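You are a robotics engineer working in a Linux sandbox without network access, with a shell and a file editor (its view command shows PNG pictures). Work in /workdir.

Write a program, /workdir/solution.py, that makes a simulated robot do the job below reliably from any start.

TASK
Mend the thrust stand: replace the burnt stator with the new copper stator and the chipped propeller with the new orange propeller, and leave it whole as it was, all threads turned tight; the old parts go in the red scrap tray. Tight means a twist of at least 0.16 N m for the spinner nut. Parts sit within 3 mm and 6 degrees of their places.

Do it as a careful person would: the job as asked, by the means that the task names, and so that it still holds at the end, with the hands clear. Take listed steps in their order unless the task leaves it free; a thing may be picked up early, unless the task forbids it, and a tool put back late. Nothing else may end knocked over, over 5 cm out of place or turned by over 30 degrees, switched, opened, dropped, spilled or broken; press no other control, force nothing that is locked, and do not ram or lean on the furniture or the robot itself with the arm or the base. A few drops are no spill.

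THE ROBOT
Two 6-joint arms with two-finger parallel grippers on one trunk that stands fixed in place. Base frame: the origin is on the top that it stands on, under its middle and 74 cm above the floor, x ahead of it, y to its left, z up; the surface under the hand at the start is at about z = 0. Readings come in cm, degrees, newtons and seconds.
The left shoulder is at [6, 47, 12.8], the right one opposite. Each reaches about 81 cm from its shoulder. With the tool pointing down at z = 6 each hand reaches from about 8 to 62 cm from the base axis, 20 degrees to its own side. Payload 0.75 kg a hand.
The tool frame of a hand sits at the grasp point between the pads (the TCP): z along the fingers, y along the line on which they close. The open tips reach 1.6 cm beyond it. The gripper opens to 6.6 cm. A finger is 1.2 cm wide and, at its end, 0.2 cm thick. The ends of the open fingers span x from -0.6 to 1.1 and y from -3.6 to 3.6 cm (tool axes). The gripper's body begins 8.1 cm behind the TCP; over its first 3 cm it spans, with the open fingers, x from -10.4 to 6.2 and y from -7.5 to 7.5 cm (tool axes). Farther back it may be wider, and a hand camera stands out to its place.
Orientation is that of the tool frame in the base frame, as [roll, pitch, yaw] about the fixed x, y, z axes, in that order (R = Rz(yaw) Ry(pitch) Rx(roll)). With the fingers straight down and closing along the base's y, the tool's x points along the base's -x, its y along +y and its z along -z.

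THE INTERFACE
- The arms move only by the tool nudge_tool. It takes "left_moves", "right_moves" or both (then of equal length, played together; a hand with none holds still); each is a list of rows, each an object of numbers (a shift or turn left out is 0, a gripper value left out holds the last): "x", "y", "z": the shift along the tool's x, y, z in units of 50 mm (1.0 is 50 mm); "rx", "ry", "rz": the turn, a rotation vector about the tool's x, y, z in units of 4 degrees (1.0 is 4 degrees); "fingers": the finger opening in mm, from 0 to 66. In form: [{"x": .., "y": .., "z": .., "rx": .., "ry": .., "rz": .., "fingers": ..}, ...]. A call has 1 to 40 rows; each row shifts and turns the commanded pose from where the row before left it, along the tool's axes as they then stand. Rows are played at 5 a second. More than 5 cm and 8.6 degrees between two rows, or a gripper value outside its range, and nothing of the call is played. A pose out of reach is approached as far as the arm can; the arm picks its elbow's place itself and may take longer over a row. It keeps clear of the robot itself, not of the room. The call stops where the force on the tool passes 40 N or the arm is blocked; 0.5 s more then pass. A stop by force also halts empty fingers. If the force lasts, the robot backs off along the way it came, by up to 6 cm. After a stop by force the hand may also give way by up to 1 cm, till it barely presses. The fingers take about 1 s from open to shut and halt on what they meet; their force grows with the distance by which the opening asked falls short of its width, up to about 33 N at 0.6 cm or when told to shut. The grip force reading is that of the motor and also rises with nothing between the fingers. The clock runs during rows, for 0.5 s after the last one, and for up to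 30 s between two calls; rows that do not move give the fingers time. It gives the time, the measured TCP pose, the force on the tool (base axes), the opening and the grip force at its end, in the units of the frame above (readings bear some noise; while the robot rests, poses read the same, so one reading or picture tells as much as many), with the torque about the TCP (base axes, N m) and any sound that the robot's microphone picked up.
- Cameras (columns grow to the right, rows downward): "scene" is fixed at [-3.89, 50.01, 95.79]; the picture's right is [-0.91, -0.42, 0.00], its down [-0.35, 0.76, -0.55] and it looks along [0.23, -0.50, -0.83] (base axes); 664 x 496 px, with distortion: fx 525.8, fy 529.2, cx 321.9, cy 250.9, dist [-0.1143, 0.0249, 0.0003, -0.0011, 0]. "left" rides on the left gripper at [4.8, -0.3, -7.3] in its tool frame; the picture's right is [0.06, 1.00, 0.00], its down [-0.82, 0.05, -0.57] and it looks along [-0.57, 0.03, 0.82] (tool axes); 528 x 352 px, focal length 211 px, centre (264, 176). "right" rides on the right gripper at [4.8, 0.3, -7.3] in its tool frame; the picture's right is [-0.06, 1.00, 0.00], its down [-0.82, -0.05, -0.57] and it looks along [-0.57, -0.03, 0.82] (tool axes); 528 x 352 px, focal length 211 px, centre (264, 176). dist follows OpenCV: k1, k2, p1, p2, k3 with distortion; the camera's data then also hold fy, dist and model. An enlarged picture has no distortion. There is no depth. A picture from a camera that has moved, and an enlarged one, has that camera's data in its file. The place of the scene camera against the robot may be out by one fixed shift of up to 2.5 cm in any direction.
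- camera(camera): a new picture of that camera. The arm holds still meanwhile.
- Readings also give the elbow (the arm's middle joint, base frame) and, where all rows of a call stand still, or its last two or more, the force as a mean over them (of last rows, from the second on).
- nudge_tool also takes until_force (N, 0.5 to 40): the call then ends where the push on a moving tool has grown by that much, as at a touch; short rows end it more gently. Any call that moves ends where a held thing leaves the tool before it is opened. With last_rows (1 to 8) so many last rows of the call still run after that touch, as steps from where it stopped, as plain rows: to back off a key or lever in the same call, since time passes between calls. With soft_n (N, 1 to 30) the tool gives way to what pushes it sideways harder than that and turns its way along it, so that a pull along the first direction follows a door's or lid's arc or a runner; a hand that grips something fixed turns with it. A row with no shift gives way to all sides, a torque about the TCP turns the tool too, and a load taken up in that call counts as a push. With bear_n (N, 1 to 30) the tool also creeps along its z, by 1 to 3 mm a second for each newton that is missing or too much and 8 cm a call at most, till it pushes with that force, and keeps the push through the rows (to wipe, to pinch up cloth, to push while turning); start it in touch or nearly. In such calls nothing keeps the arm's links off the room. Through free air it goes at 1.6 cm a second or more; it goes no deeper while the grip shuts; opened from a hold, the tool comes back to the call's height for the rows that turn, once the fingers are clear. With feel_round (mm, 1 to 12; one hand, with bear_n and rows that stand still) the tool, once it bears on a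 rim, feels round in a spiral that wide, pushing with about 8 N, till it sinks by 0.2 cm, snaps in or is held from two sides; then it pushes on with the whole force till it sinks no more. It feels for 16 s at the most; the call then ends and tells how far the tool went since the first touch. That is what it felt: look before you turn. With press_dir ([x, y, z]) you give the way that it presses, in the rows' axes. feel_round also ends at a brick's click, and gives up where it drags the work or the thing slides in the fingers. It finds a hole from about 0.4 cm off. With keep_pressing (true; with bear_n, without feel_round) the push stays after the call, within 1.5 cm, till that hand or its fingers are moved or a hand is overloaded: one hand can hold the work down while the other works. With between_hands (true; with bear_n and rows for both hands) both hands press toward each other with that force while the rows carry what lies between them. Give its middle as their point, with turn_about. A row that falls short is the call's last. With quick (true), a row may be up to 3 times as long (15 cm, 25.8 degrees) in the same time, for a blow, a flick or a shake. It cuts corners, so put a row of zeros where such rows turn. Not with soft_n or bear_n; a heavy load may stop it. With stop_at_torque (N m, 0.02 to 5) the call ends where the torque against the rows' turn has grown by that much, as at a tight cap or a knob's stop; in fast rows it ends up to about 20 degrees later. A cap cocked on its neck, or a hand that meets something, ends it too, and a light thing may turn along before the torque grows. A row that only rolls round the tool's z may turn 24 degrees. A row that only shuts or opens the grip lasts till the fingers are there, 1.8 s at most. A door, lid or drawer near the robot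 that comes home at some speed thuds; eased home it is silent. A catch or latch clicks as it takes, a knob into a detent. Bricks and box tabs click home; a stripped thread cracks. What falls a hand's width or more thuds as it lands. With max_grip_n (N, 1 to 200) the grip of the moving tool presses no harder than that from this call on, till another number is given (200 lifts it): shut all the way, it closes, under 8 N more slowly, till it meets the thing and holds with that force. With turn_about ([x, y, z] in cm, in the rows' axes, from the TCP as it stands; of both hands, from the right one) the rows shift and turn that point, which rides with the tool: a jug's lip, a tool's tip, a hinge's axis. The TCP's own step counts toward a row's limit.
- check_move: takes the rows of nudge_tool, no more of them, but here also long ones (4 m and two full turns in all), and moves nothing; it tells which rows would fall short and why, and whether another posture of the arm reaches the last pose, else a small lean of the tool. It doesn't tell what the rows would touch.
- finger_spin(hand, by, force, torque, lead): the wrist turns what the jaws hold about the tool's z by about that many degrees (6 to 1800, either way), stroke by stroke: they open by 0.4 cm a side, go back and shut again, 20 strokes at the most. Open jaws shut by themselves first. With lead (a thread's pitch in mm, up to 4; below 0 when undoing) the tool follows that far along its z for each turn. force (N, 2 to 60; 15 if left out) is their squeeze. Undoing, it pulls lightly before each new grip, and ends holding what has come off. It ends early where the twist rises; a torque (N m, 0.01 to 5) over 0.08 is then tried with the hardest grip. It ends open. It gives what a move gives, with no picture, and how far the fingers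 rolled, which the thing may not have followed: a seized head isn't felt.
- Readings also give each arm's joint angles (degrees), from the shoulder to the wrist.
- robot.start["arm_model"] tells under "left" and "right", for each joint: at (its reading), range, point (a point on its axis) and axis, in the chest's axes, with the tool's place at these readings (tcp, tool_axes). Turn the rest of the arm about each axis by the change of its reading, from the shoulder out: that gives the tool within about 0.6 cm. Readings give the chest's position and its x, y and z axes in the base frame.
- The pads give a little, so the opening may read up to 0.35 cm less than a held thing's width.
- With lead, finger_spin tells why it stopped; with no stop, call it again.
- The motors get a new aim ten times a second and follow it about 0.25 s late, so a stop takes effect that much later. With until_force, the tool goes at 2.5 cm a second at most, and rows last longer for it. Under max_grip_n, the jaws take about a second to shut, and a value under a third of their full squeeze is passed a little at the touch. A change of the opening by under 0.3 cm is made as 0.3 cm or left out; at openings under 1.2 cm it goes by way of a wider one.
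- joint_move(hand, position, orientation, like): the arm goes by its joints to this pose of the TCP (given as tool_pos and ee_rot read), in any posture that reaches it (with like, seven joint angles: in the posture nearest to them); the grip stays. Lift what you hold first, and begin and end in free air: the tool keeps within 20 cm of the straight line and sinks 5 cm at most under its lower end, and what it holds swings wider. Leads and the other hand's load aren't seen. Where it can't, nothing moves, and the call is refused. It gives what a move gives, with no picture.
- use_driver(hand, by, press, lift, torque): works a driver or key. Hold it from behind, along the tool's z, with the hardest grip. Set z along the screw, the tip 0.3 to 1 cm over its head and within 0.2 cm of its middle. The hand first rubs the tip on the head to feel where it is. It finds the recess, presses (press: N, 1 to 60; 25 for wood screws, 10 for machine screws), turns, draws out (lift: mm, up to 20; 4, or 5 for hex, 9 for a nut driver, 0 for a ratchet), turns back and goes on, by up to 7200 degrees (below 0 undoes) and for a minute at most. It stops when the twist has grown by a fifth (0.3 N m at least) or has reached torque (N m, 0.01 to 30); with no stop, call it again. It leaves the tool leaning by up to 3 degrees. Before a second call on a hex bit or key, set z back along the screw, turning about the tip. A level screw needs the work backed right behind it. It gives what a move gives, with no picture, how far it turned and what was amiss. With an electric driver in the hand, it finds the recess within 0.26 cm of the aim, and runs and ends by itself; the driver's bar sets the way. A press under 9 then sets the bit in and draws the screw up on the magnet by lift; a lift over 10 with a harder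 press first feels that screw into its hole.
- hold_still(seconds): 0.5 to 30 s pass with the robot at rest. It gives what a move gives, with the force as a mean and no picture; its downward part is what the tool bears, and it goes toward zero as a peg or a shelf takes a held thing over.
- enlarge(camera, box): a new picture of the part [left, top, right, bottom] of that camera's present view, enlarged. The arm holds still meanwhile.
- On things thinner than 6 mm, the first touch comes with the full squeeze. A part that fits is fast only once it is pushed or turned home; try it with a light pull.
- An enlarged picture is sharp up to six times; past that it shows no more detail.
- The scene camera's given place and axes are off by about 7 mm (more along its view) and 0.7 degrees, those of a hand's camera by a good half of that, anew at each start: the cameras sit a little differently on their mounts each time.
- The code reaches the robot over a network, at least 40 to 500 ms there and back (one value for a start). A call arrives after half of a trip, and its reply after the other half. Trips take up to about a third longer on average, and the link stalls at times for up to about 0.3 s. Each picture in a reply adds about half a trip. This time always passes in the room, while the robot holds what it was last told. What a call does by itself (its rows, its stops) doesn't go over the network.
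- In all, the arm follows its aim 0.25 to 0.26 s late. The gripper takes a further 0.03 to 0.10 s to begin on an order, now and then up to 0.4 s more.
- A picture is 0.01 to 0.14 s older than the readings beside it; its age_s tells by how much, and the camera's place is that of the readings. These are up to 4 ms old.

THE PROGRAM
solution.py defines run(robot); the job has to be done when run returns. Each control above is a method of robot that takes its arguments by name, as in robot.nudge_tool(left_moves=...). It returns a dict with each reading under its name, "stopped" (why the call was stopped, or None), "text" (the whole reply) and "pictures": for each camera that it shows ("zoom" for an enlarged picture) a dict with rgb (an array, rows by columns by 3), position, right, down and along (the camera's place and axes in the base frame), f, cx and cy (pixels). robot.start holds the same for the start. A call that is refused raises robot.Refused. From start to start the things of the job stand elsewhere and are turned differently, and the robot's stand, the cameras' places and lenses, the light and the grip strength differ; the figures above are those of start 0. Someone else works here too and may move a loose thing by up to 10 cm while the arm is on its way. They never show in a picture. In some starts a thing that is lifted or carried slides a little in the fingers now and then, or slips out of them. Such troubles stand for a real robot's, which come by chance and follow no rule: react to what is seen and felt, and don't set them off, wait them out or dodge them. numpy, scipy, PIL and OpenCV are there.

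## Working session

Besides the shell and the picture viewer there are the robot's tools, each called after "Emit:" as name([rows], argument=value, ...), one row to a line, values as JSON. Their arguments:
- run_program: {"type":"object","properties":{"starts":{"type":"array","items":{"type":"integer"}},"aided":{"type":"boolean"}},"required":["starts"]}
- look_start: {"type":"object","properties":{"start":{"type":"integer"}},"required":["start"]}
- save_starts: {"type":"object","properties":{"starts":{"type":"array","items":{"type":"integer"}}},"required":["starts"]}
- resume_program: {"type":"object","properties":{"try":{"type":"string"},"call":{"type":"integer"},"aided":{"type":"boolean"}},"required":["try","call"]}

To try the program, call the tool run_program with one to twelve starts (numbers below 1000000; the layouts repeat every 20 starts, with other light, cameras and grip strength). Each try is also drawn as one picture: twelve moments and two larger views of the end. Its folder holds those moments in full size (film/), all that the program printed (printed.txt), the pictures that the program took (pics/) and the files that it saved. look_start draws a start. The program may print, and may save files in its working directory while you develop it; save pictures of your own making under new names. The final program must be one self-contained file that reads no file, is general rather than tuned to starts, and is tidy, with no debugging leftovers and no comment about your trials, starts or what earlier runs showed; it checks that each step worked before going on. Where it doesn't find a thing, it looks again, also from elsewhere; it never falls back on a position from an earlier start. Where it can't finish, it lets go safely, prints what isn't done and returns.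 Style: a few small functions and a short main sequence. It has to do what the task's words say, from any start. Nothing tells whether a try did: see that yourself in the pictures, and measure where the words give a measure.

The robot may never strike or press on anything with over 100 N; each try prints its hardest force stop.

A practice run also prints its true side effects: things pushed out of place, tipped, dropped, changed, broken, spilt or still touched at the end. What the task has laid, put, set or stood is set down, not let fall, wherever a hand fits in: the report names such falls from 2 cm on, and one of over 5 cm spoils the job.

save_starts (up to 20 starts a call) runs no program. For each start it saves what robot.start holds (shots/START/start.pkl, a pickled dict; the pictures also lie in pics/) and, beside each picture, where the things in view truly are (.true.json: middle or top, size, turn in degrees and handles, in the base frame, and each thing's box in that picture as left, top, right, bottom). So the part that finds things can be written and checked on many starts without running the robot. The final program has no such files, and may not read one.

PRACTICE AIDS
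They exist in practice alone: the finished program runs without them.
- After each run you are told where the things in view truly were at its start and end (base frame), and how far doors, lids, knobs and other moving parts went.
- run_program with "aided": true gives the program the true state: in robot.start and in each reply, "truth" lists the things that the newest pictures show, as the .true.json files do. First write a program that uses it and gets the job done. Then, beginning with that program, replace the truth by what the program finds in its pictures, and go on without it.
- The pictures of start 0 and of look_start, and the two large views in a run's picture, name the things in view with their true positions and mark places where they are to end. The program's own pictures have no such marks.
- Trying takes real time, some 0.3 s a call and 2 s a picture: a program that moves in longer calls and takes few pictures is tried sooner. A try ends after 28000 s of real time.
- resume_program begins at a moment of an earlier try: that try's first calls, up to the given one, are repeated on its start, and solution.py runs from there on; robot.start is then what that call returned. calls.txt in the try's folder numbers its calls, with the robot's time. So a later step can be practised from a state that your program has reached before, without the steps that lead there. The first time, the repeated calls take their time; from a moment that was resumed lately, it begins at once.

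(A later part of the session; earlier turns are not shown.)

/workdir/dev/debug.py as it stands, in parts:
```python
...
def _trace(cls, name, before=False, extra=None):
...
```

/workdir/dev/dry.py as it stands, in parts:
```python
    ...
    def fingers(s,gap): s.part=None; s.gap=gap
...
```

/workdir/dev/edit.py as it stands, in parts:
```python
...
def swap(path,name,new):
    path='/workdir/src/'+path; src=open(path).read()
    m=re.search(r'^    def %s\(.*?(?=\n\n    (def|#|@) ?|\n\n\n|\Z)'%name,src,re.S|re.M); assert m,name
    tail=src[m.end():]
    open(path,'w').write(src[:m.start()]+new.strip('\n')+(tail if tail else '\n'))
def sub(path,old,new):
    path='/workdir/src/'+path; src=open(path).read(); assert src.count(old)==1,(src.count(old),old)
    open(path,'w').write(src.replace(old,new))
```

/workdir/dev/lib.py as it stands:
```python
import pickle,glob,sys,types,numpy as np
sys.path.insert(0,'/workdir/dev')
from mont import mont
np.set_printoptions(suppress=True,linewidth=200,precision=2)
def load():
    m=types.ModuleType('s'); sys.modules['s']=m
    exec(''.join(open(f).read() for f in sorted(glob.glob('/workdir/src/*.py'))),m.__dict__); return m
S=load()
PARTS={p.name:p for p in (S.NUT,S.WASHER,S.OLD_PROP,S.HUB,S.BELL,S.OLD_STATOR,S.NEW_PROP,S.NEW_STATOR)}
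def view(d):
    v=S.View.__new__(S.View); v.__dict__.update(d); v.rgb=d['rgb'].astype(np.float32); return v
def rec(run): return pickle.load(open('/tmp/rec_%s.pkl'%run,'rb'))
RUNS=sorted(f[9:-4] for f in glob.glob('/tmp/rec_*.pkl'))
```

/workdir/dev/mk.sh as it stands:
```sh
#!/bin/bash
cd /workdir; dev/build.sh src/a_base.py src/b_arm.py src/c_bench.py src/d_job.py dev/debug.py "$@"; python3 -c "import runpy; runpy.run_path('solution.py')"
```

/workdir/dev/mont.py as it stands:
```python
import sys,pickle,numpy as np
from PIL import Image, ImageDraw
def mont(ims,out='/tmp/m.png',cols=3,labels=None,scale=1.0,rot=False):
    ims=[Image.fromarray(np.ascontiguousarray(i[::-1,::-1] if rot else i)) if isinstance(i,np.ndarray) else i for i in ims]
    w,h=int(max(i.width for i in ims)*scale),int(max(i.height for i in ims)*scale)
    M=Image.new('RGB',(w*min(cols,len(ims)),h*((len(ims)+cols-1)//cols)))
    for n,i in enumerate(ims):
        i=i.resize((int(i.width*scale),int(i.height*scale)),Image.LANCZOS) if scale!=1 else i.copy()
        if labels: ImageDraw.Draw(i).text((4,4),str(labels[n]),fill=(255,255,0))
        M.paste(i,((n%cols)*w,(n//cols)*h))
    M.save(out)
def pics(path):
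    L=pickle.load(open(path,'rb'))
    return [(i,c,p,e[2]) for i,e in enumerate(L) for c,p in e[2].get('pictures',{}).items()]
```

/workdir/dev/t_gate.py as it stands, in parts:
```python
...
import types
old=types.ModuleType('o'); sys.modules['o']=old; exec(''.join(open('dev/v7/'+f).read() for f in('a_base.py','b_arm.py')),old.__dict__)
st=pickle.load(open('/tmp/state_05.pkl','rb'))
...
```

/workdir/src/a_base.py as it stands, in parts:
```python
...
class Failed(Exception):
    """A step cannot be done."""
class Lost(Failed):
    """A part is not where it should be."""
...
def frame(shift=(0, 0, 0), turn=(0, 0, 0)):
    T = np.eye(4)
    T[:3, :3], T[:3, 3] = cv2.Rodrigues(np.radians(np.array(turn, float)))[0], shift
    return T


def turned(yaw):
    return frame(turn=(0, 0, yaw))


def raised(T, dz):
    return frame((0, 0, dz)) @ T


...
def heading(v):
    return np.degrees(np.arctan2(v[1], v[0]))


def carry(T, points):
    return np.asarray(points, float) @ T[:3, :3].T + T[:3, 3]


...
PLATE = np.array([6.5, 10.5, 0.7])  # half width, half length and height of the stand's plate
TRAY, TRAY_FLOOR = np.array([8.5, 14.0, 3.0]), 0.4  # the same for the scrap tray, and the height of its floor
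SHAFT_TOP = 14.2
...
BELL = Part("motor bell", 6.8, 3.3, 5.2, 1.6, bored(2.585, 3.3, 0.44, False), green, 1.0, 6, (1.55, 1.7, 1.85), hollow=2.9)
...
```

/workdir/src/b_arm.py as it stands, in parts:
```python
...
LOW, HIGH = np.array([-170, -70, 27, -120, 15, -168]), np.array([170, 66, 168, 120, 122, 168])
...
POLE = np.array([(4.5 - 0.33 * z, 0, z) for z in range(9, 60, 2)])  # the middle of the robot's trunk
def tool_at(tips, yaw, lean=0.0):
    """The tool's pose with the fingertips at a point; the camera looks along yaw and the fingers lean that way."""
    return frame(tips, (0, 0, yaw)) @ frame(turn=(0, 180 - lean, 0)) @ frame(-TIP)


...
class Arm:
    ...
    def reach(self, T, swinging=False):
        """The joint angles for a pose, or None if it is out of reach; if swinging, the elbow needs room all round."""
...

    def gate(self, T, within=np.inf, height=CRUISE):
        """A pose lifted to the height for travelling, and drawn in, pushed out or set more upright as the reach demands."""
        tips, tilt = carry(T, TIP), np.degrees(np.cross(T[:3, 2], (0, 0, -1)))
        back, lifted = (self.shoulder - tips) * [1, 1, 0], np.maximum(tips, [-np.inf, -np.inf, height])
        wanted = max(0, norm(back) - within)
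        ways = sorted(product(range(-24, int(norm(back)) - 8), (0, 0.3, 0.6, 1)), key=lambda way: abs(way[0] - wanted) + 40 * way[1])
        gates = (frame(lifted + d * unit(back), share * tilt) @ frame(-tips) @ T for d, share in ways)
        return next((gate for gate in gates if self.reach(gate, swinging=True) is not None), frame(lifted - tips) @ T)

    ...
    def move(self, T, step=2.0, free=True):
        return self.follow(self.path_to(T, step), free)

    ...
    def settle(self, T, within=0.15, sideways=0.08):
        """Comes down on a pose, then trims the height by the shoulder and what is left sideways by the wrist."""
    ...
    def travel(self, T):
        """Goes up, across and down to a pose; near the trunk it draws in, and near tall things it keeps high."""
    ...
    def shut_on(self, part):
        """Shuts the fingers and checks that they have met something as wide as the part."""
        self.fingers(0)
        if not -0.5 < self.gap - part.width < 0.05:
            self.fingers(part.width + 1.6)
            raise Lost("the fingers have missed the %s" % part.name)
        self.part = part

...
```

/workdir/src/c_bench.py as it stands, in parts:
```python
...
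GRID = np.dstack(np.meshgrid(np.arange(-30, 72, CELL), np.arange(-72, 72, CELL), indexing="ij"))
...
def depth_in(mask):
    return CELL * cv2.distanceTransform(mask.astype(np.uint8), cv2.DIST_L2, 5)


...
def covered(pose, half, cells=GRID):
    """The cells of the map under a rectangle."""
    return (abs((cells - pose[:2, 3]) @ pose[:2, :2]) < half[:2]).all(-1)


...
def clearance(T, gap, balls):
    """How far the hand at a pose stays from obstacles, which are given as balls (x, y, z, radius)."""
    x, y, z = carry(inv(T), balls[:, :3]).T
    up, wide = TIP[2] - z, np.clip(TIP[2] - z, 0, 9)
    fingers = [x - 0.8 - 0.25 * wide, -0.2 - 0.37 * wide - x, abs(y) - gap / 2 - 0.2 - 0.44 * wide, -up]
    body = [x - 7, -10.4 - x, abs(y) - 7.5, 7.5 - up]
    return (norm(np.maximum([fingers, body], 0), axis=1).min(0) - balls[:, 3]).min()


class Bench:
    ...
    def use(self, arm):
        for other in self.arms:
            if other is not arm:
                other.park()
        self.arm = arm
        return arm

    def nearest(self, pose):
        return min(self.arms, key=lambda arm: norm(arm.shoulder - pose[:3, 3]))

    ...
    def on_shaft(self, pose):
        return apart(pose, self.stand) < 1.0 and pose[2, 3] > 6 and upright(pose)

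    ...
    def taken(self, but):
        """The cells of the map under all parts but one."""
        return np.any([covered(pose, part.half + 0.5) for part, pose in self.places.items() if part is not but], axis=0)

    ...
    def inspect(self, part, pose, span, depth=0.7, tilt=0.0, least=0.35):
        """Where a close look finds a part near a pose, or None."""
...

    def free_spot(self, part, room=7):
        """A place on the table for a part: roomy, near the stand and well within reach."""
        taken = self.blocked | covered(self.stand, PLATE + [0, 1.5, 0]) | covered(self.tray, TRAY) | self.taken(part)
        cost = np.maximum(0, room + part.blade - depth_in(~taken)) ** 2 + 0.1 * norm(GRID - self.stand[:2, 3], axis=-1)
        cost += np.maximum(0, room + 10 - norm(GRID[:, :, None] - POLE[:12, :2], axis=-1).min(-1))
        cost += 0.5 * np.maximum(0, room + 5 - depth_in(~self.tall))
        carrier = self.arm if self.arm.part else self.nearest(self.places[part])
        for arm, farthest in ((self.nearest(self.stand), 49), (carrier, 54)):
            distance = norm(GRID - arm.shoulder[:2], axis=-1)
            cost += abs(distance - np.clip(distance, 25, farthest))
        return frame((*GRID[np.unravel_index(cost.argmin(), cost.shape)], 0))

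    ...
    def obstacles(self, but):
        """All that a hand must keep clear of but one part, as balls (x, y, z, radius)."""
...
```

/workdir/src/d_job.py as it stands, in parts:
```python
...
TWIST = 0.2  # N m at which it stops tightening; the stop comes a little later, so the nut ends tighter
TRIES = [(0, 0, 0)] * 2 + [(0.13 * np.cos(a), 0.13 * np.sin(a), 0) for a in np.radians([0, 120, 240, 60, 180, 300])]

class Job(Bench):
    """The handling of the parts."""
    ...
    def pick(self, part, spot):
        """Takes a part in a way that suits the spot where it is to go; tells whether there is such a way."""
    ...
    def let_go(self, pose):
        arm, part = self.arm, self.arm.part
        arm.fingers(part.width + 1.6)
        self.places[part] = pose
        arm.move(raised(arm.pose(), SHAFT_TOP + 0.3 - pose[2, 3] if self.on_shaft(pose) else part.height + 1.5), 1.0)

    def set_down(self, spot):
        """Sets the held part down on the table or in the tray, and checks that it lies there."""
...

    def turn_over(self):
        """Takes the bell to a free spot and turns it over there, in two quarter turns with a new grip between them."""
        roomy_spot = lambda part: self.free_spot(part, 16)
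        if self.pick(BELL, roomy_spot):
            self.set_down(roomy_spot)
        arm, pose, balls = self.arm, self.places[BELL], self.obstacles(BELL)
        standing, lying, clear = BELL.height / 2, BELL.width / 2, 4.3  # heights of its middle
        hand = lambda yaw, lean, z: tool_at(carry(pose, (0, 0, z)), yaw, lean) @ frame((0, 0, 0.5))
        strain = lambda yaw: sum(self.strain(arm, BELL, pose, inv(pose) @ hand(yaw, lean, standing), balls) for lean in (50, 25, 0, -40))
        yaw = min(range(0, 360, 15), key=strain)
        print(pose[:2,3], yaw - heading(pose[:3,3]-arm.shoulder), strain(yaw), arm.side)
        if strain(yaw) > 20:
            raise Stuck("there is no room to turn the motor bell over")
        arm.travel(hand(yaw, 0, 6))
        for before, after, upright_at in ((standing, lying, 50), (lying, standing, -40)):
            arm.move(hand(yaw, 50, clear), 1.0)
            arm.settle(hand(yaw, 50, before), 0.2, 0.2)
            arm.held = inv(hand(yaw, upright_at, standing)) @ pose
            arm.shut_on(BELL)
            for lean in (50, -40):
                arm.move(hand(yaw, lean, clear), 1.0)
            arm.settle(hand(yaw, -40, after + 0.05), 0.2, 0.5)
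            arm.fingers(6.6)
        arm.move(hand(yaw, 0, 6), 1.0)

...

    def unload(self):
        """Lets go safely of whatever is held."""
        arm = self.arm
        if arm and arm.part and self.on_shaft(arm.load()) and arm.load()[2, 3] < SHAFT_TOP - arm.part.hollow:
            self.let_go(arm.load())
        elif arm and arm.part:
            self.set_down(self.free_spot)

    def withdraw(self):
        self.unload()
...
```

```bash
cd /workdir; cat dev/dry.py; cat dev/debug.py; cat dev/drop2.py; cat dev/edit.py; ls /tmp/state_*.pkl | wc -l; nproc
```

```text
"""dry.py SEEDS: kinematic dry runs of the whole job on the recorded maps, with parts moved and dropped at random"""
import sys; sys.path.insert(0,'/workdir/dev')
import pickle,io,contextlib,numpy as np,time
from lib import S,PARTS
from numpy.linalg import norm,inv
import os; FLIP=os.environ.get('FLIP')
BODY=np.array([(x,y,z) for x in(-10.4,6.2) for y in(-7.5,7.5) for z in(-8.1,-11)])*[1,.8,1]
def one(arg):
    lay,seed=arg; st=pickle.load(open('/tmp/state_%02d.pkl'%lay,'rb')); rng=np.random.default_rng(seed*100+lay)
    class R: start=st['start']; Refused=RuntimeError
    J=S.Job(R()); J.stand,J.tray,J.blocked=st['stand'],st['tray'],st['blocked'].copy(); J.places={PARTS[k]:v for k,v in st['places'].items()}
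    mos=S.mosaic; full=J.blocked.copy()
    for p in(S.NEW_PROP,S.NEW_STATOR): full|=S.covered(J.places[p],p.half*[1,1])
    S.mosaic=lambda *a,**k:~full; J.draw_map([]); S.mosaic=mos; J.blocked=st['blocked'].copy()
    for a,d in zip(J.arms,st['arms']):
        for k in('q','aim','error','lens','bias'): setattr(a,k,d[k])
        J.seen[a]=J.stand
    wall=S.GRID[~J.blocked][:,1].min()-0.5; notes=[]; step=['']; worst={}
    lf=np.c_[st['leaflet'],np.zeros(len(st['leaflet']))]
    def note(k,d,T):
        if d<worst.get(k,(99,))[0]: worst[k]=(round(float(d),1),step[0],T[:3,3].round().astype(int).tolist())
    A=S.Arm
    def follow(s,path,free=True):
        for q in path:
            T=s.pose(q); sp=s.part.spine(T@s.held) if s.part else np.empty((0,3))
            pts=np.vstack([S.carry(T,BODY),S.carry(T,[S.TIP]),sp]); note('wall',pts[:,1].min()-wall,T)
            d=S.clearance(T,s.gap,lf)
            if len(sp): d=min(d,S.cdist(sp,lf[:,:3]).min()-1); note('load-pole',S.cdist(sp,S.POLE).min()-2.3,T)
            note('table',S.carry(T,BODY/[1,.8,1])[:,2].min(),T); note('leaflet',d,T); note('pole',S.clearance(T,s.gap,np.c_[S.POLE,np.full(len(S.POLE),2.3)]),T)
            note('limit',np.minimum(q-S.LOW,S.HIGH-q).min()+5,T)
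            if len(sp)>1 and S.apart(T@s.held,J.stand)>3:
                top=max([14.2]+[p[2,3]+k.height for k,p in J.places.items() if J.on_shaft(p) and k is not s.part]); note('blade-shaft',S.cdist(sp-[0,0,.5],[[*J.stand[:2,3],z] for z in np.arange(7,top+.1,.5)]).min()-1,T)
            if len(sp)>1: note('blade-table',sp[:,2].min()+.5,T)
        s.q=s.aim=path[-1]; return True
    A.follow=follow
    def fingers(s,gap): s.part=None; s.gap=gap
    def shut(s,part): s.part=part; s.gap=part.width
    def roll(s,to,*a,**k): s.q=s.aim=np.r_[s.q[:5],-s.sign*to]; s.reply=dict(stopped='torque'); return True
    A.fingers,A.shut_on,A.roll=fingers,shut,roll; A.look=lambda s,*a,**k:None
    truth=dict(J.places); moved=set()
    def displace(part,around,r):
        taken=J.blocked|J.taken(part)
        for _ in range(200):
            a=rng.uniform(0,6.28); p=S.frame((*(around[:2,3]+rng.uniform(3,r)*np.array([np.cos(a),np.sin(a)])),0),(0,0,S.heading(around[:3,0])+rng.uniform(-30,30)))
            if not (taken&S.covered(p,part.half+1.5)).any() and -28<p[0,3]<70: truth[part]=p; notes.append('%s->%s'%(part.name.split()[-1],p[:2,3].round().astype(int))); return
        truth[part]=J.places[part]
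    def inspect(part,pose,*a,**k):
        if J.arm.part is part:
            if seed and part not in moved and rng.random()<0.04 and not J.on_shaft(pose) and pose[2,3]>1:
                moved.add(part); J.arm.part=None; displace(part,pose,14); raise S.Lost('slip')
            return pose
        if a[0]==1.2 and pose is J.places[part] and step[0].startswith('mount') and seed and part not in moved and rng.random()<0.3:
            moved.add(part); displace(part,pose,10); return None
        return pose
    J.inspect=inspect; J.sight_shaft=lambda *a:True; J.still_free=lambda *a:True; J.confirm_hanging=lambda:False
    J.sightings=lambda part,*a:[truth[part]]; cos=J.confirm_on_shaft; J.confirm_on_shaft=lambda part:J.on_shaft(J.places[part]) and cos(part) and not lost[0]
    lost=[False]; fa=J.find_again
    def fa2(part):
        lost[0]=True
        try: fa(part)
        finally: lost[0]=False
    J.find_again=fa2
    J.comes_off=lambda:not step[0].startswith('mount'); J.grip_nut0=J.grip_nut
    def gn(g,a):
        r=J.grip_nut0(g,a); return S.raised(r,13.2-r[2,3])
    J.grip_nut=gn; J.overturned=lambda:False
    out=io.StringIO(); ok=True
    with contextlib.redirect_stdout(out):
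        try:
            J.arm=J.nearest(J.places[S.NEW_STATOR])
            for act,part in S.STEPS:
                step[0]=act+' '+part.name.split()[-1]; getattr(J,act)(part)
                if FLIP and part is S.BELL:
                    step[0]='flip'; J.turn_over(); raise StopIteration
            J.withdraw()
        except StopIteration: pass
        except S.Failed as e: ok=False; print('FAILED',step[0],e)
    lim=dict(table=1.2,wall=2,leaflet=1.5,pole=1.0,limit=3.5); lim.update({'load-pole':1,'blade-shaft':0.5,'blade-table':0.8})
    bad={k:v for k,v in worst.items() if v[0]<lim[k]}
    tr=[l.replace('Trying again: ','') for l in out.getvalue().split('\n') if l and 'moved' not in l and 'slip' not in l]
    return lay,seed,bad,tr[:2]+tr[2:][-1:],notes
if __name__=='__main__':
    from multiprocessing import Pool
    a,b=map(int,sys.argv[1:3]); lays=list(map(int,sys.argv[3:])) or range(20); n=0
    for r in Pool(2,maxtasksperchild=1).imap(one,[(l,s) for s in range(a,b) for l in lays]):
        n+=1
        if r[2] or r[3]: print(*r,flush=True)
    print(n,'runs')


# ---- dev debug ----
import time as _t, functools as _f
OUT = open('out.txt', 'w')
_depth = [0]; _ARMS = {}
def say(*a): print('%4d %s' % (len(LOG.log) - 1, '  ' * _depth[0]), *a, file=OUT, flush=True)
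def _foot(part):
    t = LOG.truth.get(part.name)
    return None if t is None else np.array(t['centre']) - [0, 0, part.height / 2]
def _tr(part):
    t = LOG.truth.get(part.name)
    return '-' if t is None else '%s yaw %s tilt %s' % (_foot(part), t.get('yaw'), t.get('tilt'))
def _fmt(x):
    if isinstance(x, Part): return x.name
    if isinstance(x, Arm): return x.side
    if isinstance(x, View): return 'view'
    if isinstance(x, np.ndarray) and x.shape == (4, 4):
        z = x[:3, 2]; s = 1 if z[2] > 0 else -1
        return '<%s %.1f t%.1f>' % (x[:3, 3], heading(s * x[:3, 0]), np.degrees(np.arccos(min(1, abs(z[2])))))
    if isinstance(x, (tuple, list)): return '(%s)' % ', '.join(map(_fmt, x)) if len(x) < 5 else '[%d]' % len(x)
    if isinstance(x, float): return '%.3f' % x
    if callable(x): return getattr(x, '__name__', 'f')
    return str(x)
def _trace(cls, name, before=False, extra=None):
    if not hasattr(cls, name): return
    fn = getattr(cls, name)
    @_f.wraps(fn)
    def w(self, *a, **k):
        if before: say('>', name, *map(_fmt, a), 't=%s' % LOG.log[-1][2].get('time_s', '')); _depth[0] += 1
        try: r = fn(self, *a, **k)
        except Exception as e:
            say('!', name, repr(e)); raise
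        finally: _depth[0] -= before
        if not before or r is not None: say(name, *([] if before else map(_fmt, a)), '->', _fmt(r), extra(self, r, *a) if extra else '')
        return r
    setattr(cls, name, w)
for _nm in ('explore', 'unscrew', 'put_aside', 'scrap', 'mount', 'screw_on', 'set_down', 'slide_on', 'find', 'find_again', 'start_thread', 'withdraw'): _trace(Job, _nm, True)
_state = lambda arm: 'at %s gap %.2f F %s M %s' % (_fmt(arm.pose() @ frame(TIP)), arm.gap, arm.reply[arm.side + '_force'], arm.reply[arm.side + '_moment'][2])
_trace(Bench, 'inspect', extra=lambda s, r, part, *a: 'score %.2f truth %s' % (_last[0], _tr(part)))
_trace(Bench, 'sight_shaft', extra=lambda s, r, *a: 'score %.2f d %s' % (_last[0], (s.seen[s.arm] - s.stand)[:3, 3]))
_trace(Bench, 'find_tray', extra=lambda s, r, *a: '%s truth %s %s' % (_fmt(s.tray), LOG.truth.get('red scrap tray', {}).get('centre'), LOG.truth.get('red scrap tray', {}).get('yaw')))
for _nm in ('plan', 'sightings', 'free_spot', 'still_free', 'confirm_on_shaft'): _trace(Bench, _nm)
_trace(Bench, 'calibrate', extra=lambda s, r, arm, *a: '%s views %d err %s' % (_fmt(s.stand), len(arm.plate_views), arm.error))
_trace(Job, 'enter', extra=lambda s, r, goal, z, o: 'depth %s F %s' % ((s.arm.load() - s.as_seen(raised(goal, z - goal[2, 3])))[:3, 3], s.arm.reply[s.arm.side + '_force'][2]))
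_trace(Job, 'comes_off', extra=lambda s, r: _state(s.arm))
_trace(Arm, 'find_fingers', extra=lambda s, r: '%.2f %s' % (s.fingers_seen, (inv(s.mount) @ s.lens)[:3, 3])); _trace(Job, 'run_down', extra=lambda s, r, g: '%s' % (s.arm.load() - s.as_seen(g))[:3, 3]); _trace(Arm, 'shut_on', extra=lambda s, r, p: _state(s)); _trace(Arm, 'roll', extra=lambda s, r, *a: 'q6 %.1f %s' % (s.q[5], _state(s)))
_trace(Arm, 'settle', extra=lambda s, r, T, *a: 'miss %s tilt %.1f F %s' % ((s.pose() @ frame(TIP) - T @ frame(TIP))[:3, 3], angle_between(s.pose(), T), s.reply[s.side + '_force']))
_last = [0]; _locate = View.locate
def _loc(self, *a, **k):
    r = _locate(self, *a, **k); _last[0] = r[1]; return r
View.locate = _loc


# ---- dev: emulated slip of the bell over the shaft ----
_trace(Bench, 'confirm_hanging', extra=lambda s, r: '%s truth %s' % (_fmt(s.places[BELL] @ frame((0, 0, 1.65))), LOG.truth.get('motor bell')))
_check, _n = Job.check_hold, [0]
def _check2(self):
    arm = self.arm; r = _check(self)
    if arm.part is BELL and arm.load()[2, 3] > 14 and apart(arm.load(), self.stand) < 6:
        _n[0] += 1; rng = np.random.default_rng(int(abs(self.stand[0, 3] * 1000)))
        if _n[0] == rng.choice([1, 1, 2]):
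            a, d = rng.uniform(0, 6.28), rng.uniform(0.5, 1.4)
            arm.move(frame(np.r_[(self.as_seen(self.stand) - arm.load())[:2, 3] + [d * np.cos(a), d * np.sin(a)], 0.5]) @ arm.pose(), 1.0)
            arm.fingers(6.6); raise Lost('emulated slip %d' % _n[0])
    return r
Job.check_hold = _check2
import re
def swap(path,name,new):
    path='/workdir/src/'+path; src=open(path).read()
    m=re.search(r'^    def %s\(.*?(?=\n\n    (def|#|@) ?|\n\n\n|\Z)'%name,src,re.S|re.M); assert m,name
    tail=src[m.end():]
    open(path,'w').write(src[:m.start()]+new.strip('\n')+(tail if tail else '\n'))
def sub(path,old,new):
    path='/workdir/src/'+path; src=open(path).read(); assert src.count(old)==1,(src.count(old),old)
    open(path,'w').write(src.replace(old,new))
20
2
```

```bash
cd /workdir; mkdir -p dev/v8; cp src/*.py dev/v8/; cat > /tmp/e1.py <<'EOF'
import sys; sys.path.insert(0,'/workdir/dev')
from edit import *
swap('c_bench.py','free_spot','''
    def room(self, part):
        """How far each cell of the map is from all things but one part."""
        return depth_in(~(self.blocked | covered(self.stand, PLATE + [0, 1.5, 0]) | covered(self.tray, TRAY) | self.taken(part)))

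    def free_spot(self, part):
        """A place on the table for a part: roomy, near the stand and well within reach."""
        cost = np.maximum(0, 7 + part.blade - self.room(part)) ** 2 + 0.1 * norm(GRID - self.stand[:2, 3], axis=-1)
        cost += np.maximum(0, 17 - norm(GRID[:, :, None] - POLE[:12, :2], axis=-1).min(-1))
        cost += 0.5 * np.maximum(0, 12 - depth_in(~self.tall))
        carrier = self.arm if self.arm.part else self.nearest(self.places[part])
        for arm, farthest in ((self.nearest(self.stand), 49), (carrier, 54)):
            distance = norm(GRID - arm.shoulder[:2], axis=-1)
            cost += abs(distance - np.clip(distance, 25, farthest))
        return frame((*GRID[np.unravel_index(cost.argmin(), cost.shape)], 0))

    def turning_spot(self, part):
        """The nearest place at which the hand can swing to and fro over a part, turned the way that the hand then looks."""
        arm, balls = self.arm, self.obstacles(part)
        within = (self.room(part) > 6) & (abs(norm(GRID - arm.shoulder[:2], axis=-1) - 37) < 11)
        cells = sorted(GRID[::4, ::4][within[::4, ::4]], key=lambda cell: norm(cell - self.places[part][:2, 3]))
        for cell, yaw in product(cells, range(0, 360, 30)):
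            hands = (tool_at((*cell, 1.2), yaw, lean) for lean in (54, -44, 25, -20, 0))
            if all(arm.reach(T) is not None and clearance(T, 6.6, balls) > 2.5 for T in hands):
                return frame((*cell, 0), (0, 0, yaw))
        raise Failed("there is no room to turn the %s over" % part.name)
''')
swap('d_job.py','turn_over','''
    def turn_over(self):
        """Takes the bell to a roomy spot and turns it over there, in two quarter turns with a new grip between them."""
        arm, spot = self.arm, self.turning_spot(BELL)
        if not (self.pick(BELL, lambda part: spot) and self.set_down(lambda part: spot)):
            raise Failed("the motor bell cannot be turned over")
        pose, standing, lying, clear = self.places[BELL], BELL.height / 2, BELL.width / 2, 4.3  # heights of its middle
        hand = lambda lean, z: tool_at(carry(pose, (0, 0, z)), heading(spot[:3, 0]), lean) @ frame((0, 0, 0.5))
        self.use(arm).fingers(6.6)
        arm.travel(hand(0, 6))
        for before, after, upright_at in ((standing, lying, 50), (lying, standing, -40)):
            arm.move(hand(50, clear), 1.0)
            arm.settle(hand(50, before), 0.2, 0.2)
            arm.held = inv(hand(upright_at, standing)) @ pose
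            arm.shut_on(BELL)
            for lean in (50, -40):
                arm.move(hand(lean, clear), 1.0)
            arm.settle(hand(-40, after + 0.05), 0.2, 0.5)
            arm.fingers(6.6)
        arm.move(hand(0, 6), 1.0)
''')
EOF
python3 /tmp/e1.py; cat dev/lib.py | head -20; dev/mk.sh; time FLIP=1 python3 dev/dry.py 0 1
```

```text
import pickle,glob,sys,types,numpy as np
sys.path.insert(0,'/workdir/dev')
from mont import mont
np.set_printoptions(suppress=True,linewidth=200,precision=2)
def load():
    m=types.ModuleType('s'); sys.modules['s']=m
    exec(''.join(open(f).read() for f in sorted(glob.glob('/workdir/src/*.py'))),m.__dict__); return m
S=load()
PARTS={p.name:p for p in (S.NUT,S.WASHER,S.OLD_PROP,S.HUB,S.BELL,S.OLD_STATOR,S.NEW_PROP,S.NEW_STATOR)}
def view(d):
    v=S.View.__new__(S.View); v.__dict__.update(d); v.rgb=d['rgb'].astype(np.float32); return v
def rec(run): return pickle.load(open('/tmp/rec_%s.pkl'%run,'rb'))
RUNS=sorted(f[9:-4] for f in glob.glob('/tmp/rec_*.pkl'))
0 0 {} ['FAILED flip there is no room to turn the motor bell over'] []
1 0 {} ['FAILED flip there is no room to turn the motor bell over'] []
2 0 {} ['FAILED flip there is no room to turn the motor bell over'] []
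3 0 {} ['FAILED flip there is no room to turn the motor bell over'] []
4 0 {} ['FAILED flip there is no room to turn the motor bell over'] []
5 0 {} ['FAILED flip there is no room to turn the motor bell over'] []
6 0 {} ['FAILED flip there is no room to turn the motor bell over'] []
7 0 {} ['FAILED flip there is no room to turn the motor bell over'] []
8 0 {} ['FAILED flip there is no room to turn the motor bell over'] []
9 0 {} ['FAILED flip there is no room to turn the motor bell over'] []
10 0 {} ['FAILED flip there is no room to turn the motor bell over'] []
11 0 {} ['FAILED flip there is no room to turn the motor bell over'] []
12 0 {} ['FAILED flip there is no room to turn the motor bell over'] []
13 0 {} ['FAILED flip there is no room to turn the motor bell over'] []
14 0 {} ['FAILED flip there is no room to turn the motor bell over'] []
15 0 {} ['FAILED flip there is no room to turn the motor bell over'] []
16 0 {} ['FAILED flip there is no room to turn the motor bell over'] []
17 0 {} ['FAILED flip there is no room to turn the motor bell over'] []
18 0 {} ['FAILED flip there is no room to turn the motor bell over'] []
19 0 {} ['FAILED flip there is no room to turn the motor bell over'] []
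20 runs
real	2m32.586s
user	4m47.188s
sys	0m6.404s
```

```bash
cd /workdir; cat > /tmp/t1.py <<'EOF'
import sys; sys.path.insert(0,'/workdir/dev')
import pickle,numpy as np
from lib import S,PARTS
from numpy.linalg import norm
st=pickle.load(open('/tmp/state_00.pkl','rb'))
class R: start=st['start']; Refused=RuntimeError
J=S.Job(R())
for a in J.arms[1:]:
  a.edge=62
  for d in (26,30,34,38,42,46,50):
    cell=a.shoulder[:2]+d*np.array([np.cos(.9),np.sin(.9)])
    out=S.heading(cell-a.shoulder[:2]); row=[]
    for t in range(0,360,15):
        ok=[l for l in range(-60,61,2) if a.reach(S.tool_at((*cell,1.2),out+t,l)) is not None]
        row.append('%d:%s..%s%s'%(t,min(ok),max(ok),'' if len(ok)==(max(ok)-min(ok))//2+1 else '*') if ok else '-')
    print(d,' '.join(row))
EOF
python3 /tmp/t1.py
```

```text
26 0:-60..26 15:-60..46 30:-60..58 45:-60..60 60:-60..60 75:-60..60 90:-60..60 105:-60..60 120:-60..60 135:-60..60 150:-60..60 165:-44..8 - 195:-44..8 210:-60..60 225:-60..60 240:-60..60 255:-60..60 270:-60..60 285:-60..60 300:-60..60 315:-60..60 330:-60..58 345:-60..46
30 0:-60..26 15:-60..42* 30:-60..60 45:-60..60 60:-60..60 75:-60..60 90:-60..60 105:-60..60 120:-60..60 135:-60..60 150:-60..60 165:-42..8* - 195:-42..8* 210:-60..60 225:-60..60 240:-60..60 255:-60..60 270:-60..60 285:-60..60 300:-60..60 315:-60..60 330:-60..60 345:-60..44*
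34 0:-60..26 15:-60..42* 30:-60..60 45:-60..60 60:-60..60 75:-60..60 90:-60..60 105:-60..60 120:-60..60 135:-60..60 150:-60..60 165:-42..10* - 195:-42..10* 210:-60..60 225:-60..60 240:-60..60 255:-60..60 270:-60..60 285:-60..60 300:-60..60 315:-60..60 330:-60..60 345:-60..42*
38 0:-54..26 15:-54..44* 30:-60..60 45:-60..60 60:-60..60 75:-60..60 90:-60..60 105:-60..60 120:-60..60 135:-60..60 150:-60..60 165:-42..12* - 195:-42..12* 210:-60..60 225:-60..60 240:-60..60 255:-60..60 270:-60..60 285:-60..60 300:-60..60 315:-60..60 330:-60..60 345:-54..44*
42 0:-46..28 15:-46..44* 30:-52..60 45:-60..60 60:-60..60 75:-60..60 90:-60..60 105:-60..60 120:-60..60 135:-60..60 150:-60..52 165:-44..48* - 195:-44..48* 210:-60..52 225:-60..60 240:-60..60 255:-60..60 270:-60..60 285:-60..60 300:-60..60 315:-60..60 330:-52..60 345:-46..44*
46 0:-36..30 15:-38..46* 30:-42..60 45:-50..60 60:-60..60 75:-60..60 90:-60..60 105:-60..60 120:-60..60 135:-60..50 150:-60..42 165:-46..38* - 195:-46..38* 210:-60..42 225:-60..50 240:-60..60 255:-60..60 270:-60..60 285:-60..60 300:-60..60 315:-50..60 330:-42..60 345:-38..46*
50 0:-24..32 15:-26..50* 30:-28..60 45:-34..60 60:-46..60 75:-60..60 90:-60..60 105:-60..60 120:-60..48 135:-60..36 150:-60..30 165:-48..26* - 195:-48..26* 210:-60..30 225:-60..36 240:-60..48 255:-60..60 270:-60..60 285:-60..60 300:-46..60 315:-34..60 330:-28..60 345:-26..50*
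```

```bash
cd /workdir; cat > /tmp/e1.py <<'EOF'
import sys; sys.path.insert(0,'/workdir/dev')
from edit import *
swap('c_bench.py','turning_spot','''
    def turning_spot(self, part):
        """The nearest place at which the hand can swing to and fro over a part, turned the way that the hand then looks."""
        arm, balls = self.arm, self.obstacles(part)
        within = (self.room(part) > 6) & (abs(norm(GRID - arm.shoulder[:2], axis=-1) - 38) < 12)
        for cell in sorted(GRID[::4, ::4][within[::4, ::4]], key=lambda cell: norm(cell - self.places[part][:2, 3])):
            near = balls[norm(balls[:, :2] - cell, axis=1) < 25]
            for yaw in range(0, 360, 15):
                hands = (tool_at((*cell, 1.6), yaw, lean) for lean in (52, -42, 25, -20, 0))
                if all(clearance(T, 6.6, near) > 2 and arm.reach(T) is not None for T in hands):
                    return frame((*cell, 0), (0, 0, yaw))
        raise Failed("there is no room to turn the %s over" % part.name)
''')
sub('c_bench.py','- balls[:, 3]).min()','- balls[:, 3]).min(initial=np.inf)')
EOF
python3 /tmp/e1.py; time FLIP=1 python3 dev/dry.py 0 1
```

```text
0 0 {'leaflet': (0.0, 'flip', [37, -47, 3])} [] []
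2 0 {} ['FAILED flip there is no room to turn the motor bell over'] []
3 0 {} ['FAILED flip there is no room to turn the motor bell over'] []
4 0 {} ['FAILED flip there is no room to turn the motor bell over'] []
5 0 {'pole': (-2.3, 'flip', [37, -45, 5])} [] []
6 0 {} ['FAILED flip there is no room to turn the motor bell over'] []
7 0 {'pole': (-2.3, 'flip', [31, -33, 5])} [] []
8 0 {'pole': (-2.3, 'flip', [47, -34, 5])} [] []
9 0 {} ['FAILED flip there is no room to turn the motor bell over'] []
10 0 {'wall': (1.5, 'flip', [42, -54, 5])} [] []
11 0 {} ['FAILED flip there is no room to turn the motor bell over'] []
12 0 {} ['FAILED flip there is no room to turn the motor bell over'] []
13 0 {} ['FAILED flip there is no room to turn the motor bell over'] []
15 0 {'leaflet': (1.1, 'flip', [48, -36, 4])} [] []
16 0 {'pole': (-2.3, 'flip', [37, -42, 5])} [] []
17 0 {'pole': (-2.3, 'flip', [35, -35, 5])} [] []
18 0 {'pole': (-2.3, 'flip', [39, -43, 5])} [] []
19 0 {'leaflet': (1.0, 'flip', [41, -39, 2])} [] []
20 runs
real	1m55.723s
user	3m38.301s
sys	0m6.316s
```

```bash
cd /workdir; cp dev/v8/c_bench.py src/c_bench.py; cat > /tmp/e1.py <<'EOF'
import sys; sys.path.insert(0,'/workdir/dev')
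from edit import *
sub('c_bench.py','def free_spot(self, part, room=7):','def free_spot(self, part):')
sub('c_bench.py','np.maximum(0, room + part.blade','np.maximum(0, 7 + part.blade')
sub('c_bench.py','np.maximum(0, room + 10 -','np.maximum(0, 17 -')
sub('c_bench.py','np.maximum(0, room + 5 -','np.maximum(0, 12 -')
swap('d_job.py','turn_over','''
    def turn_over(self):
        """Passes the overturned bell through the air to the other hand, which takes it by its cap."""
        if not self.pick(BELL, self.free_spot):
            raise Failed("the motor bell cannot be turned over")
        giver, taker = sorted(self.arms, key=lambda arm: arm is not self.arm)
        meeting = frame(MEETING, (-90 * giver.sign, 0, 0))
        giver.travel(giver.easiest([meeting @ turned(turn) @ inv(giver.held) for turn in range(0, 360, 30)]))
        pose = giver.load() @ frame((0, 0, BELL.height), (180, 0, 0))
        across = heading(inv(pose)[:3, :3] @ giver.pose()[:3, 1])
        grasp = inv(pose) @ taker.easiest([pose @ tool_at((0, 0, BELL.grip), across + turn) for turn in (0, 180)])
        self.arm = taker
        taker.fingers(6.6)
        for back, span in ((8, 2.5), (3, 1.2), (1, 0.6)):
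            taker.travel(pose @ raised(grasp, back))
            seen = self.inspect(BELL, pose, span)
            pose = pose if seen is None else seen
        taker.move(pose @ grasp, 0.3)
        taker.held = inv(taker.pose()) @ pose
        taker.shut_on(BELL)
        giver.fingers(6.6)
        giver.move(giver.pose() @ frame((0, 0, -5)), 1.0)
''')
swap('d_job.py','unload','''
    def unload(self):
        """Lets go safely of whatever is held."""
        for arm in self.arms:
            if arm.part and self.on_shaft(self.use(arm).load()) and arm.load()[2, 3] < SHAFT_TOP - arm.part.hollow:
                self.let_go(arm.load())
            elif arm.part:
                self.set_down(self.free_spot)
''')
sub('d_job.py','TRIES = [','MEETING = (38, 0, 36)  # where one hand passes a part to the other\nTRIES = [')
sub('b_arm.py','''    def gate(self, T,''','''    def easiest(self, poses):
        """Of some poses, that which leaves the joints farthest from their ends."""
        room = lambda q: -1 if q is None else np.minimum(q - LOW, HIGH - q).min() - 0.1 * abs(q[5]) + 20
        return max(poses, key=lambda T: room(self.reach(T)))

    def gate(self, T,''')
EOF
python3 /tmp/e1.py; cat > /tmp/t1.py <<'EOF'
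import sys; sys.path.insert(0,'/workdir/dev')
import pickle,numpy as np
from lib import S,PARTS
from numpy.linalg import norm,inv
st=pickle.load(open('/tmp/state_00.pkl','rb'))
class R: start=st['start']; Refused=RuntimeError
J=S.Job(R())
for a in J.arms:
  a.edge=62
  for M in ((38,0,36),(42,0,36),(45,0,34)):
    meeting=S.frame(M,(-90*a.sign,0,0))
    for lean in (0,20,-20,40):
        g=S.tool_at((0,0,1.6),0,lean)
        T=a.easiest([meeting@S.turned(t)@g for t in range(0,360,30)])
        print(a.side,M,lean,a.reach(T),T[:3,0].round(1))
    for t in range(0,360,90): print('   ',t,a.reach(meeting@S.turned(t)@S.tool_at((0,0,1.6),0)),a.reach(meeting@S.turned(t)@S.tool_at((0,0,9.6),0)))
EOF
python3 /tmp/t1.py
```

```text
left (38, 0, 36) 0 [ 36.36   9.01  91.51  97.64  54.39 -13.03] [-1. -0. -0.]
left (38, 0, 36) 20 [ 37.96   9.15  77.63  63.27  56.08 108.39] [-0.  -0.3  0.9]
left (38, 0, 36) -20 [ 33.07  20.55  67.46  79.24  75.06 -23.77] [-0.8  0.3 -0.5]
left (38, 0, 36) 40 [ 48.71   5.27  73.69  20.79  48.19 118.18] [-0.4 -0.6  0.7]
    0 [ 36.36   9.01  91.51  97.64  54.39 -13.03] [ 26.03   1.34 101.43  96.15  64.71 -14.2 ]
    90 [36.58  8.72 92.43 98.22 54.23 76.13] [ 26.21   1.04 102.33  96.54  64.57  75.09]
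    180 [ 36.81   8.23  92.6   98.01  53.9  166.51] [ 26.4    0.49 102.5   96.38  64.28 165.51]
    270 [  36.59    8.52   91.68   97.43   54.07 -102.65] [  26.22    0.8   101.6    95.98   64.43 -103.79]
left (42, 0, 36) 0 [33.23 15.27 82.68 95.17 57.18 -9.53] [-1. -0. -0.]
left (42, 0, 36) 20 [ 34.74  15.99  67.96  62.86  60.22 109.64] [-0.  -0.3  0.9]
left (42, 0, 36) -20 [ 34.94  16.33  66.52  62.13  60.58 -69.07] [ 0.   0.3 -0.9]
left (42, 0, 36) 40 [ 44.49  11.18  65.73  24.22  51.66 114.23] [-0.4 -0.6  0.7]
    0 [33.23 15.27 82.68 95.17 57.18 -9.53] [ 23.48   8.02  92.84  94.67  67.01 -11.87]
    90 [33.41 14.93 83.7  95.71 57.02 79.61] [23.63  7.69 93.82 95.03 66.88 77.41]
    180 None [ 23.79   7.14  94.06  94.9   66.64 167.75]
    270 [ 33.42  14.77  82.93  94.99  56.91 -99.21] [  23.64    7.47   93.08   94.53   66.77 -101.53]
left (45, 0, 34) 0 [ 31.17  20.9   78.08  95.38  59.3  -10.51] [-1. -0. -0.]
left (45, 0, 34) 20 [ 32.62  21.26  63.84  64.16  61.59 107.39] [-0.  -0.3  0.9]
left (45, 0, 34) -20 [ 32.82  21.58  62.4   63.46  61.94 -71.33] [ 0.   0.3 -0.9]
left (45, 0, 34) 40 [ 41.69  15.21  63.88  27.54  50.9  109.86] [-0.4 -0.6  0.7]
    0 [ 31.17  20.9   78.08  95.38  59.3  -10.51] [ 21.86  13.96  88.47  94.92  68.72 -13.41]
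    90 [31.34 20.55 79.14 95.9  59.17 78.61] [21.99 13.63 89.47 95.28 68.62 75.84]
    180 None [ 22.13  13.06  89.8   95.18  68.41 166.11]
    270 [  31.35   20.36   78.43   95.26   59.05 -100.28] [  22.     13.39   88.79   94.82   68.51 -103.14]
right (38, 0, 36) 0 [ 36.4    9.02  91.52  97.67  54.36 -13.06] [-1.  0. -0.]
right (38, 0, 36) 20 [ 37.99   9.18  77.6   63.26  56.05 108.41] [0.  0.3 0.9]
right (38, 0, 36) -20 [ 33.1   20.58  67.46  79.24  75.03 -23.78] [-0.8 -0.3 -0.5]
right (38, 0, 36) 40 [ 48.73   5.31  73.64  20.77  48.18 118.22] [-0.4  0.6  0.7]
    0 [ 36.4    9.02  91.52  97.67  54.36 -13.06] [ 26.07   1.35 101.45  96.18  64.67 -14.23]
    90 [  36.62    8.55   91.68   97.46   54.04 -102.68] [  26.25    0.82  101.6    96.01   64.4  -103.82]
    180 [ 36.84   8.26  92.57  98.03  53.88 166.51] [ 26.43   0.51 102.49  96.4   64.25 165.49]
    270 [36.61  8.74 92.42 98.24 54.2  76.12] [ 26.25   1.05 102.33  96.56  64.53  75.08]
right (42, 0, 36) 0 [33.26 15.29 82.69 95.2  57.15 -9.55] [-1.  0. -0.]
right (42, 0, 36) 20 [ 34.77  16.03  67.92  62.86  60.2  109.67] [0.  0.3 0.9]
right (42, 0, 36) -20 [ 34.96  16.36  66.5   62.14  60.56 -69.07] [-0.  -0.3 -0.9]
right (42, 0, 36) 40 [ 44.52  11.22  65.67  24.2   51.66 114.27] [-0.4  0.6  0.7]
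    0 [33.26 15.29 82.69 95.2  57.15 -9.55] [ 23.52   8.03  92.86  94.7   66.97 -11.89]
    90 [ 33.45  14.8   82.92  95.02  56.89 -99.24] [  23.67    7.5    93.09   94.56   66.74 -101.55]
    180 None [ 23.82   7.16  94.04  94.92  66.61 167.74]
    270 [33.44 14.95 83.68 95.72 56.99 79.61] [23.67  7.7  93.82 95.05 66.85 77.4 ]
right (45, 0, 34) 0 [ 31.21  20.92  78.09  95.41  59.27 -10.53] [-1.  0. -0.]
right (45, 0, 34) 20 [ 32.65  21.3   63.8   64.16  61.57 107.41] [0.  0.3 0.9]
right (45, 0, 34) -20 [ 32.84  21.62  62.38  63.46  61.92 -71.32] [-0.  -0.3 -0.9]
right (45, 0, 34) 40 [ 41.72  15.24  63.82  27.51  50.9  109.9 ] [-0.4  0.6  0.7]
    0 [ 31.21  20.92  78.09  95.41  59.27 -10.53] [ 21.9   13.97  88.49  94.95  68.69 -13.43]
    90 [  31.38   20.39   78.41   95.28   59.03 -100.29] [  22.03   13.41   88.8    94.85   68.48 -103.16]
    180 None [ 22.16  13.08  89.78  95.2   68.38 166.1 ]
    270 [31.37 20.57 79.13 95.92 59.14 78.61] [22.03 13.64 89.47 95.3  68.59 75.83]
```

```bash
cd /workdir; cat > /tmp/e1.py <<'EOF'
import sys; sys.path.insert(0,'/workdir/dev')
from edit import *
swap('b_arm.py','easiest','''
    def easiest(self, poses):
        """Of some poses, the one within reach that turns the last joint least."""
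        return min(poses, key=lambda T: np.inf if self.reach(T) is None else abs(self.reach(T)[5]))
''')
EOF
python3 /tmp/e1.py; cat > dev/flip.py <<'EOF'


# ---- dev: turn the bell upside down once it has been put aside ----
_trace(Job, 'turn_over', True); _trace(Job, 'overturned', extra=lambda s, r: 'truth %s' % LOG.truth.get('motor bell'))
_aside = Job.put_aside
def _aside2(self, part):
    _aside(self, part)
    if part is BELL and not getattr(self, '_flipped', 0):
        self._flipped = 1
        self.turn_over(); self.unload()
        pick = self.pick
        def _pick(*a):
            self.pick = pick; raise Lost('emulated')
        self.pick = _pick
        _aside(self, part)
Job.put_aside = _aside2
EOF
dev/mk.sh dev/flip.py; cat dev/o.sh
```

```text
#!/bin/bash
# o.sh RUN FROM TO [width]
awk -v a=$2 -v b=$3 '$1>=a && $1<=b' /workdir/runs/$1/out.txt | sed 's/  */ /g; s/\[ /[/g; s/ t0.0>/>/g' | cut -c1-${4:-170}
```

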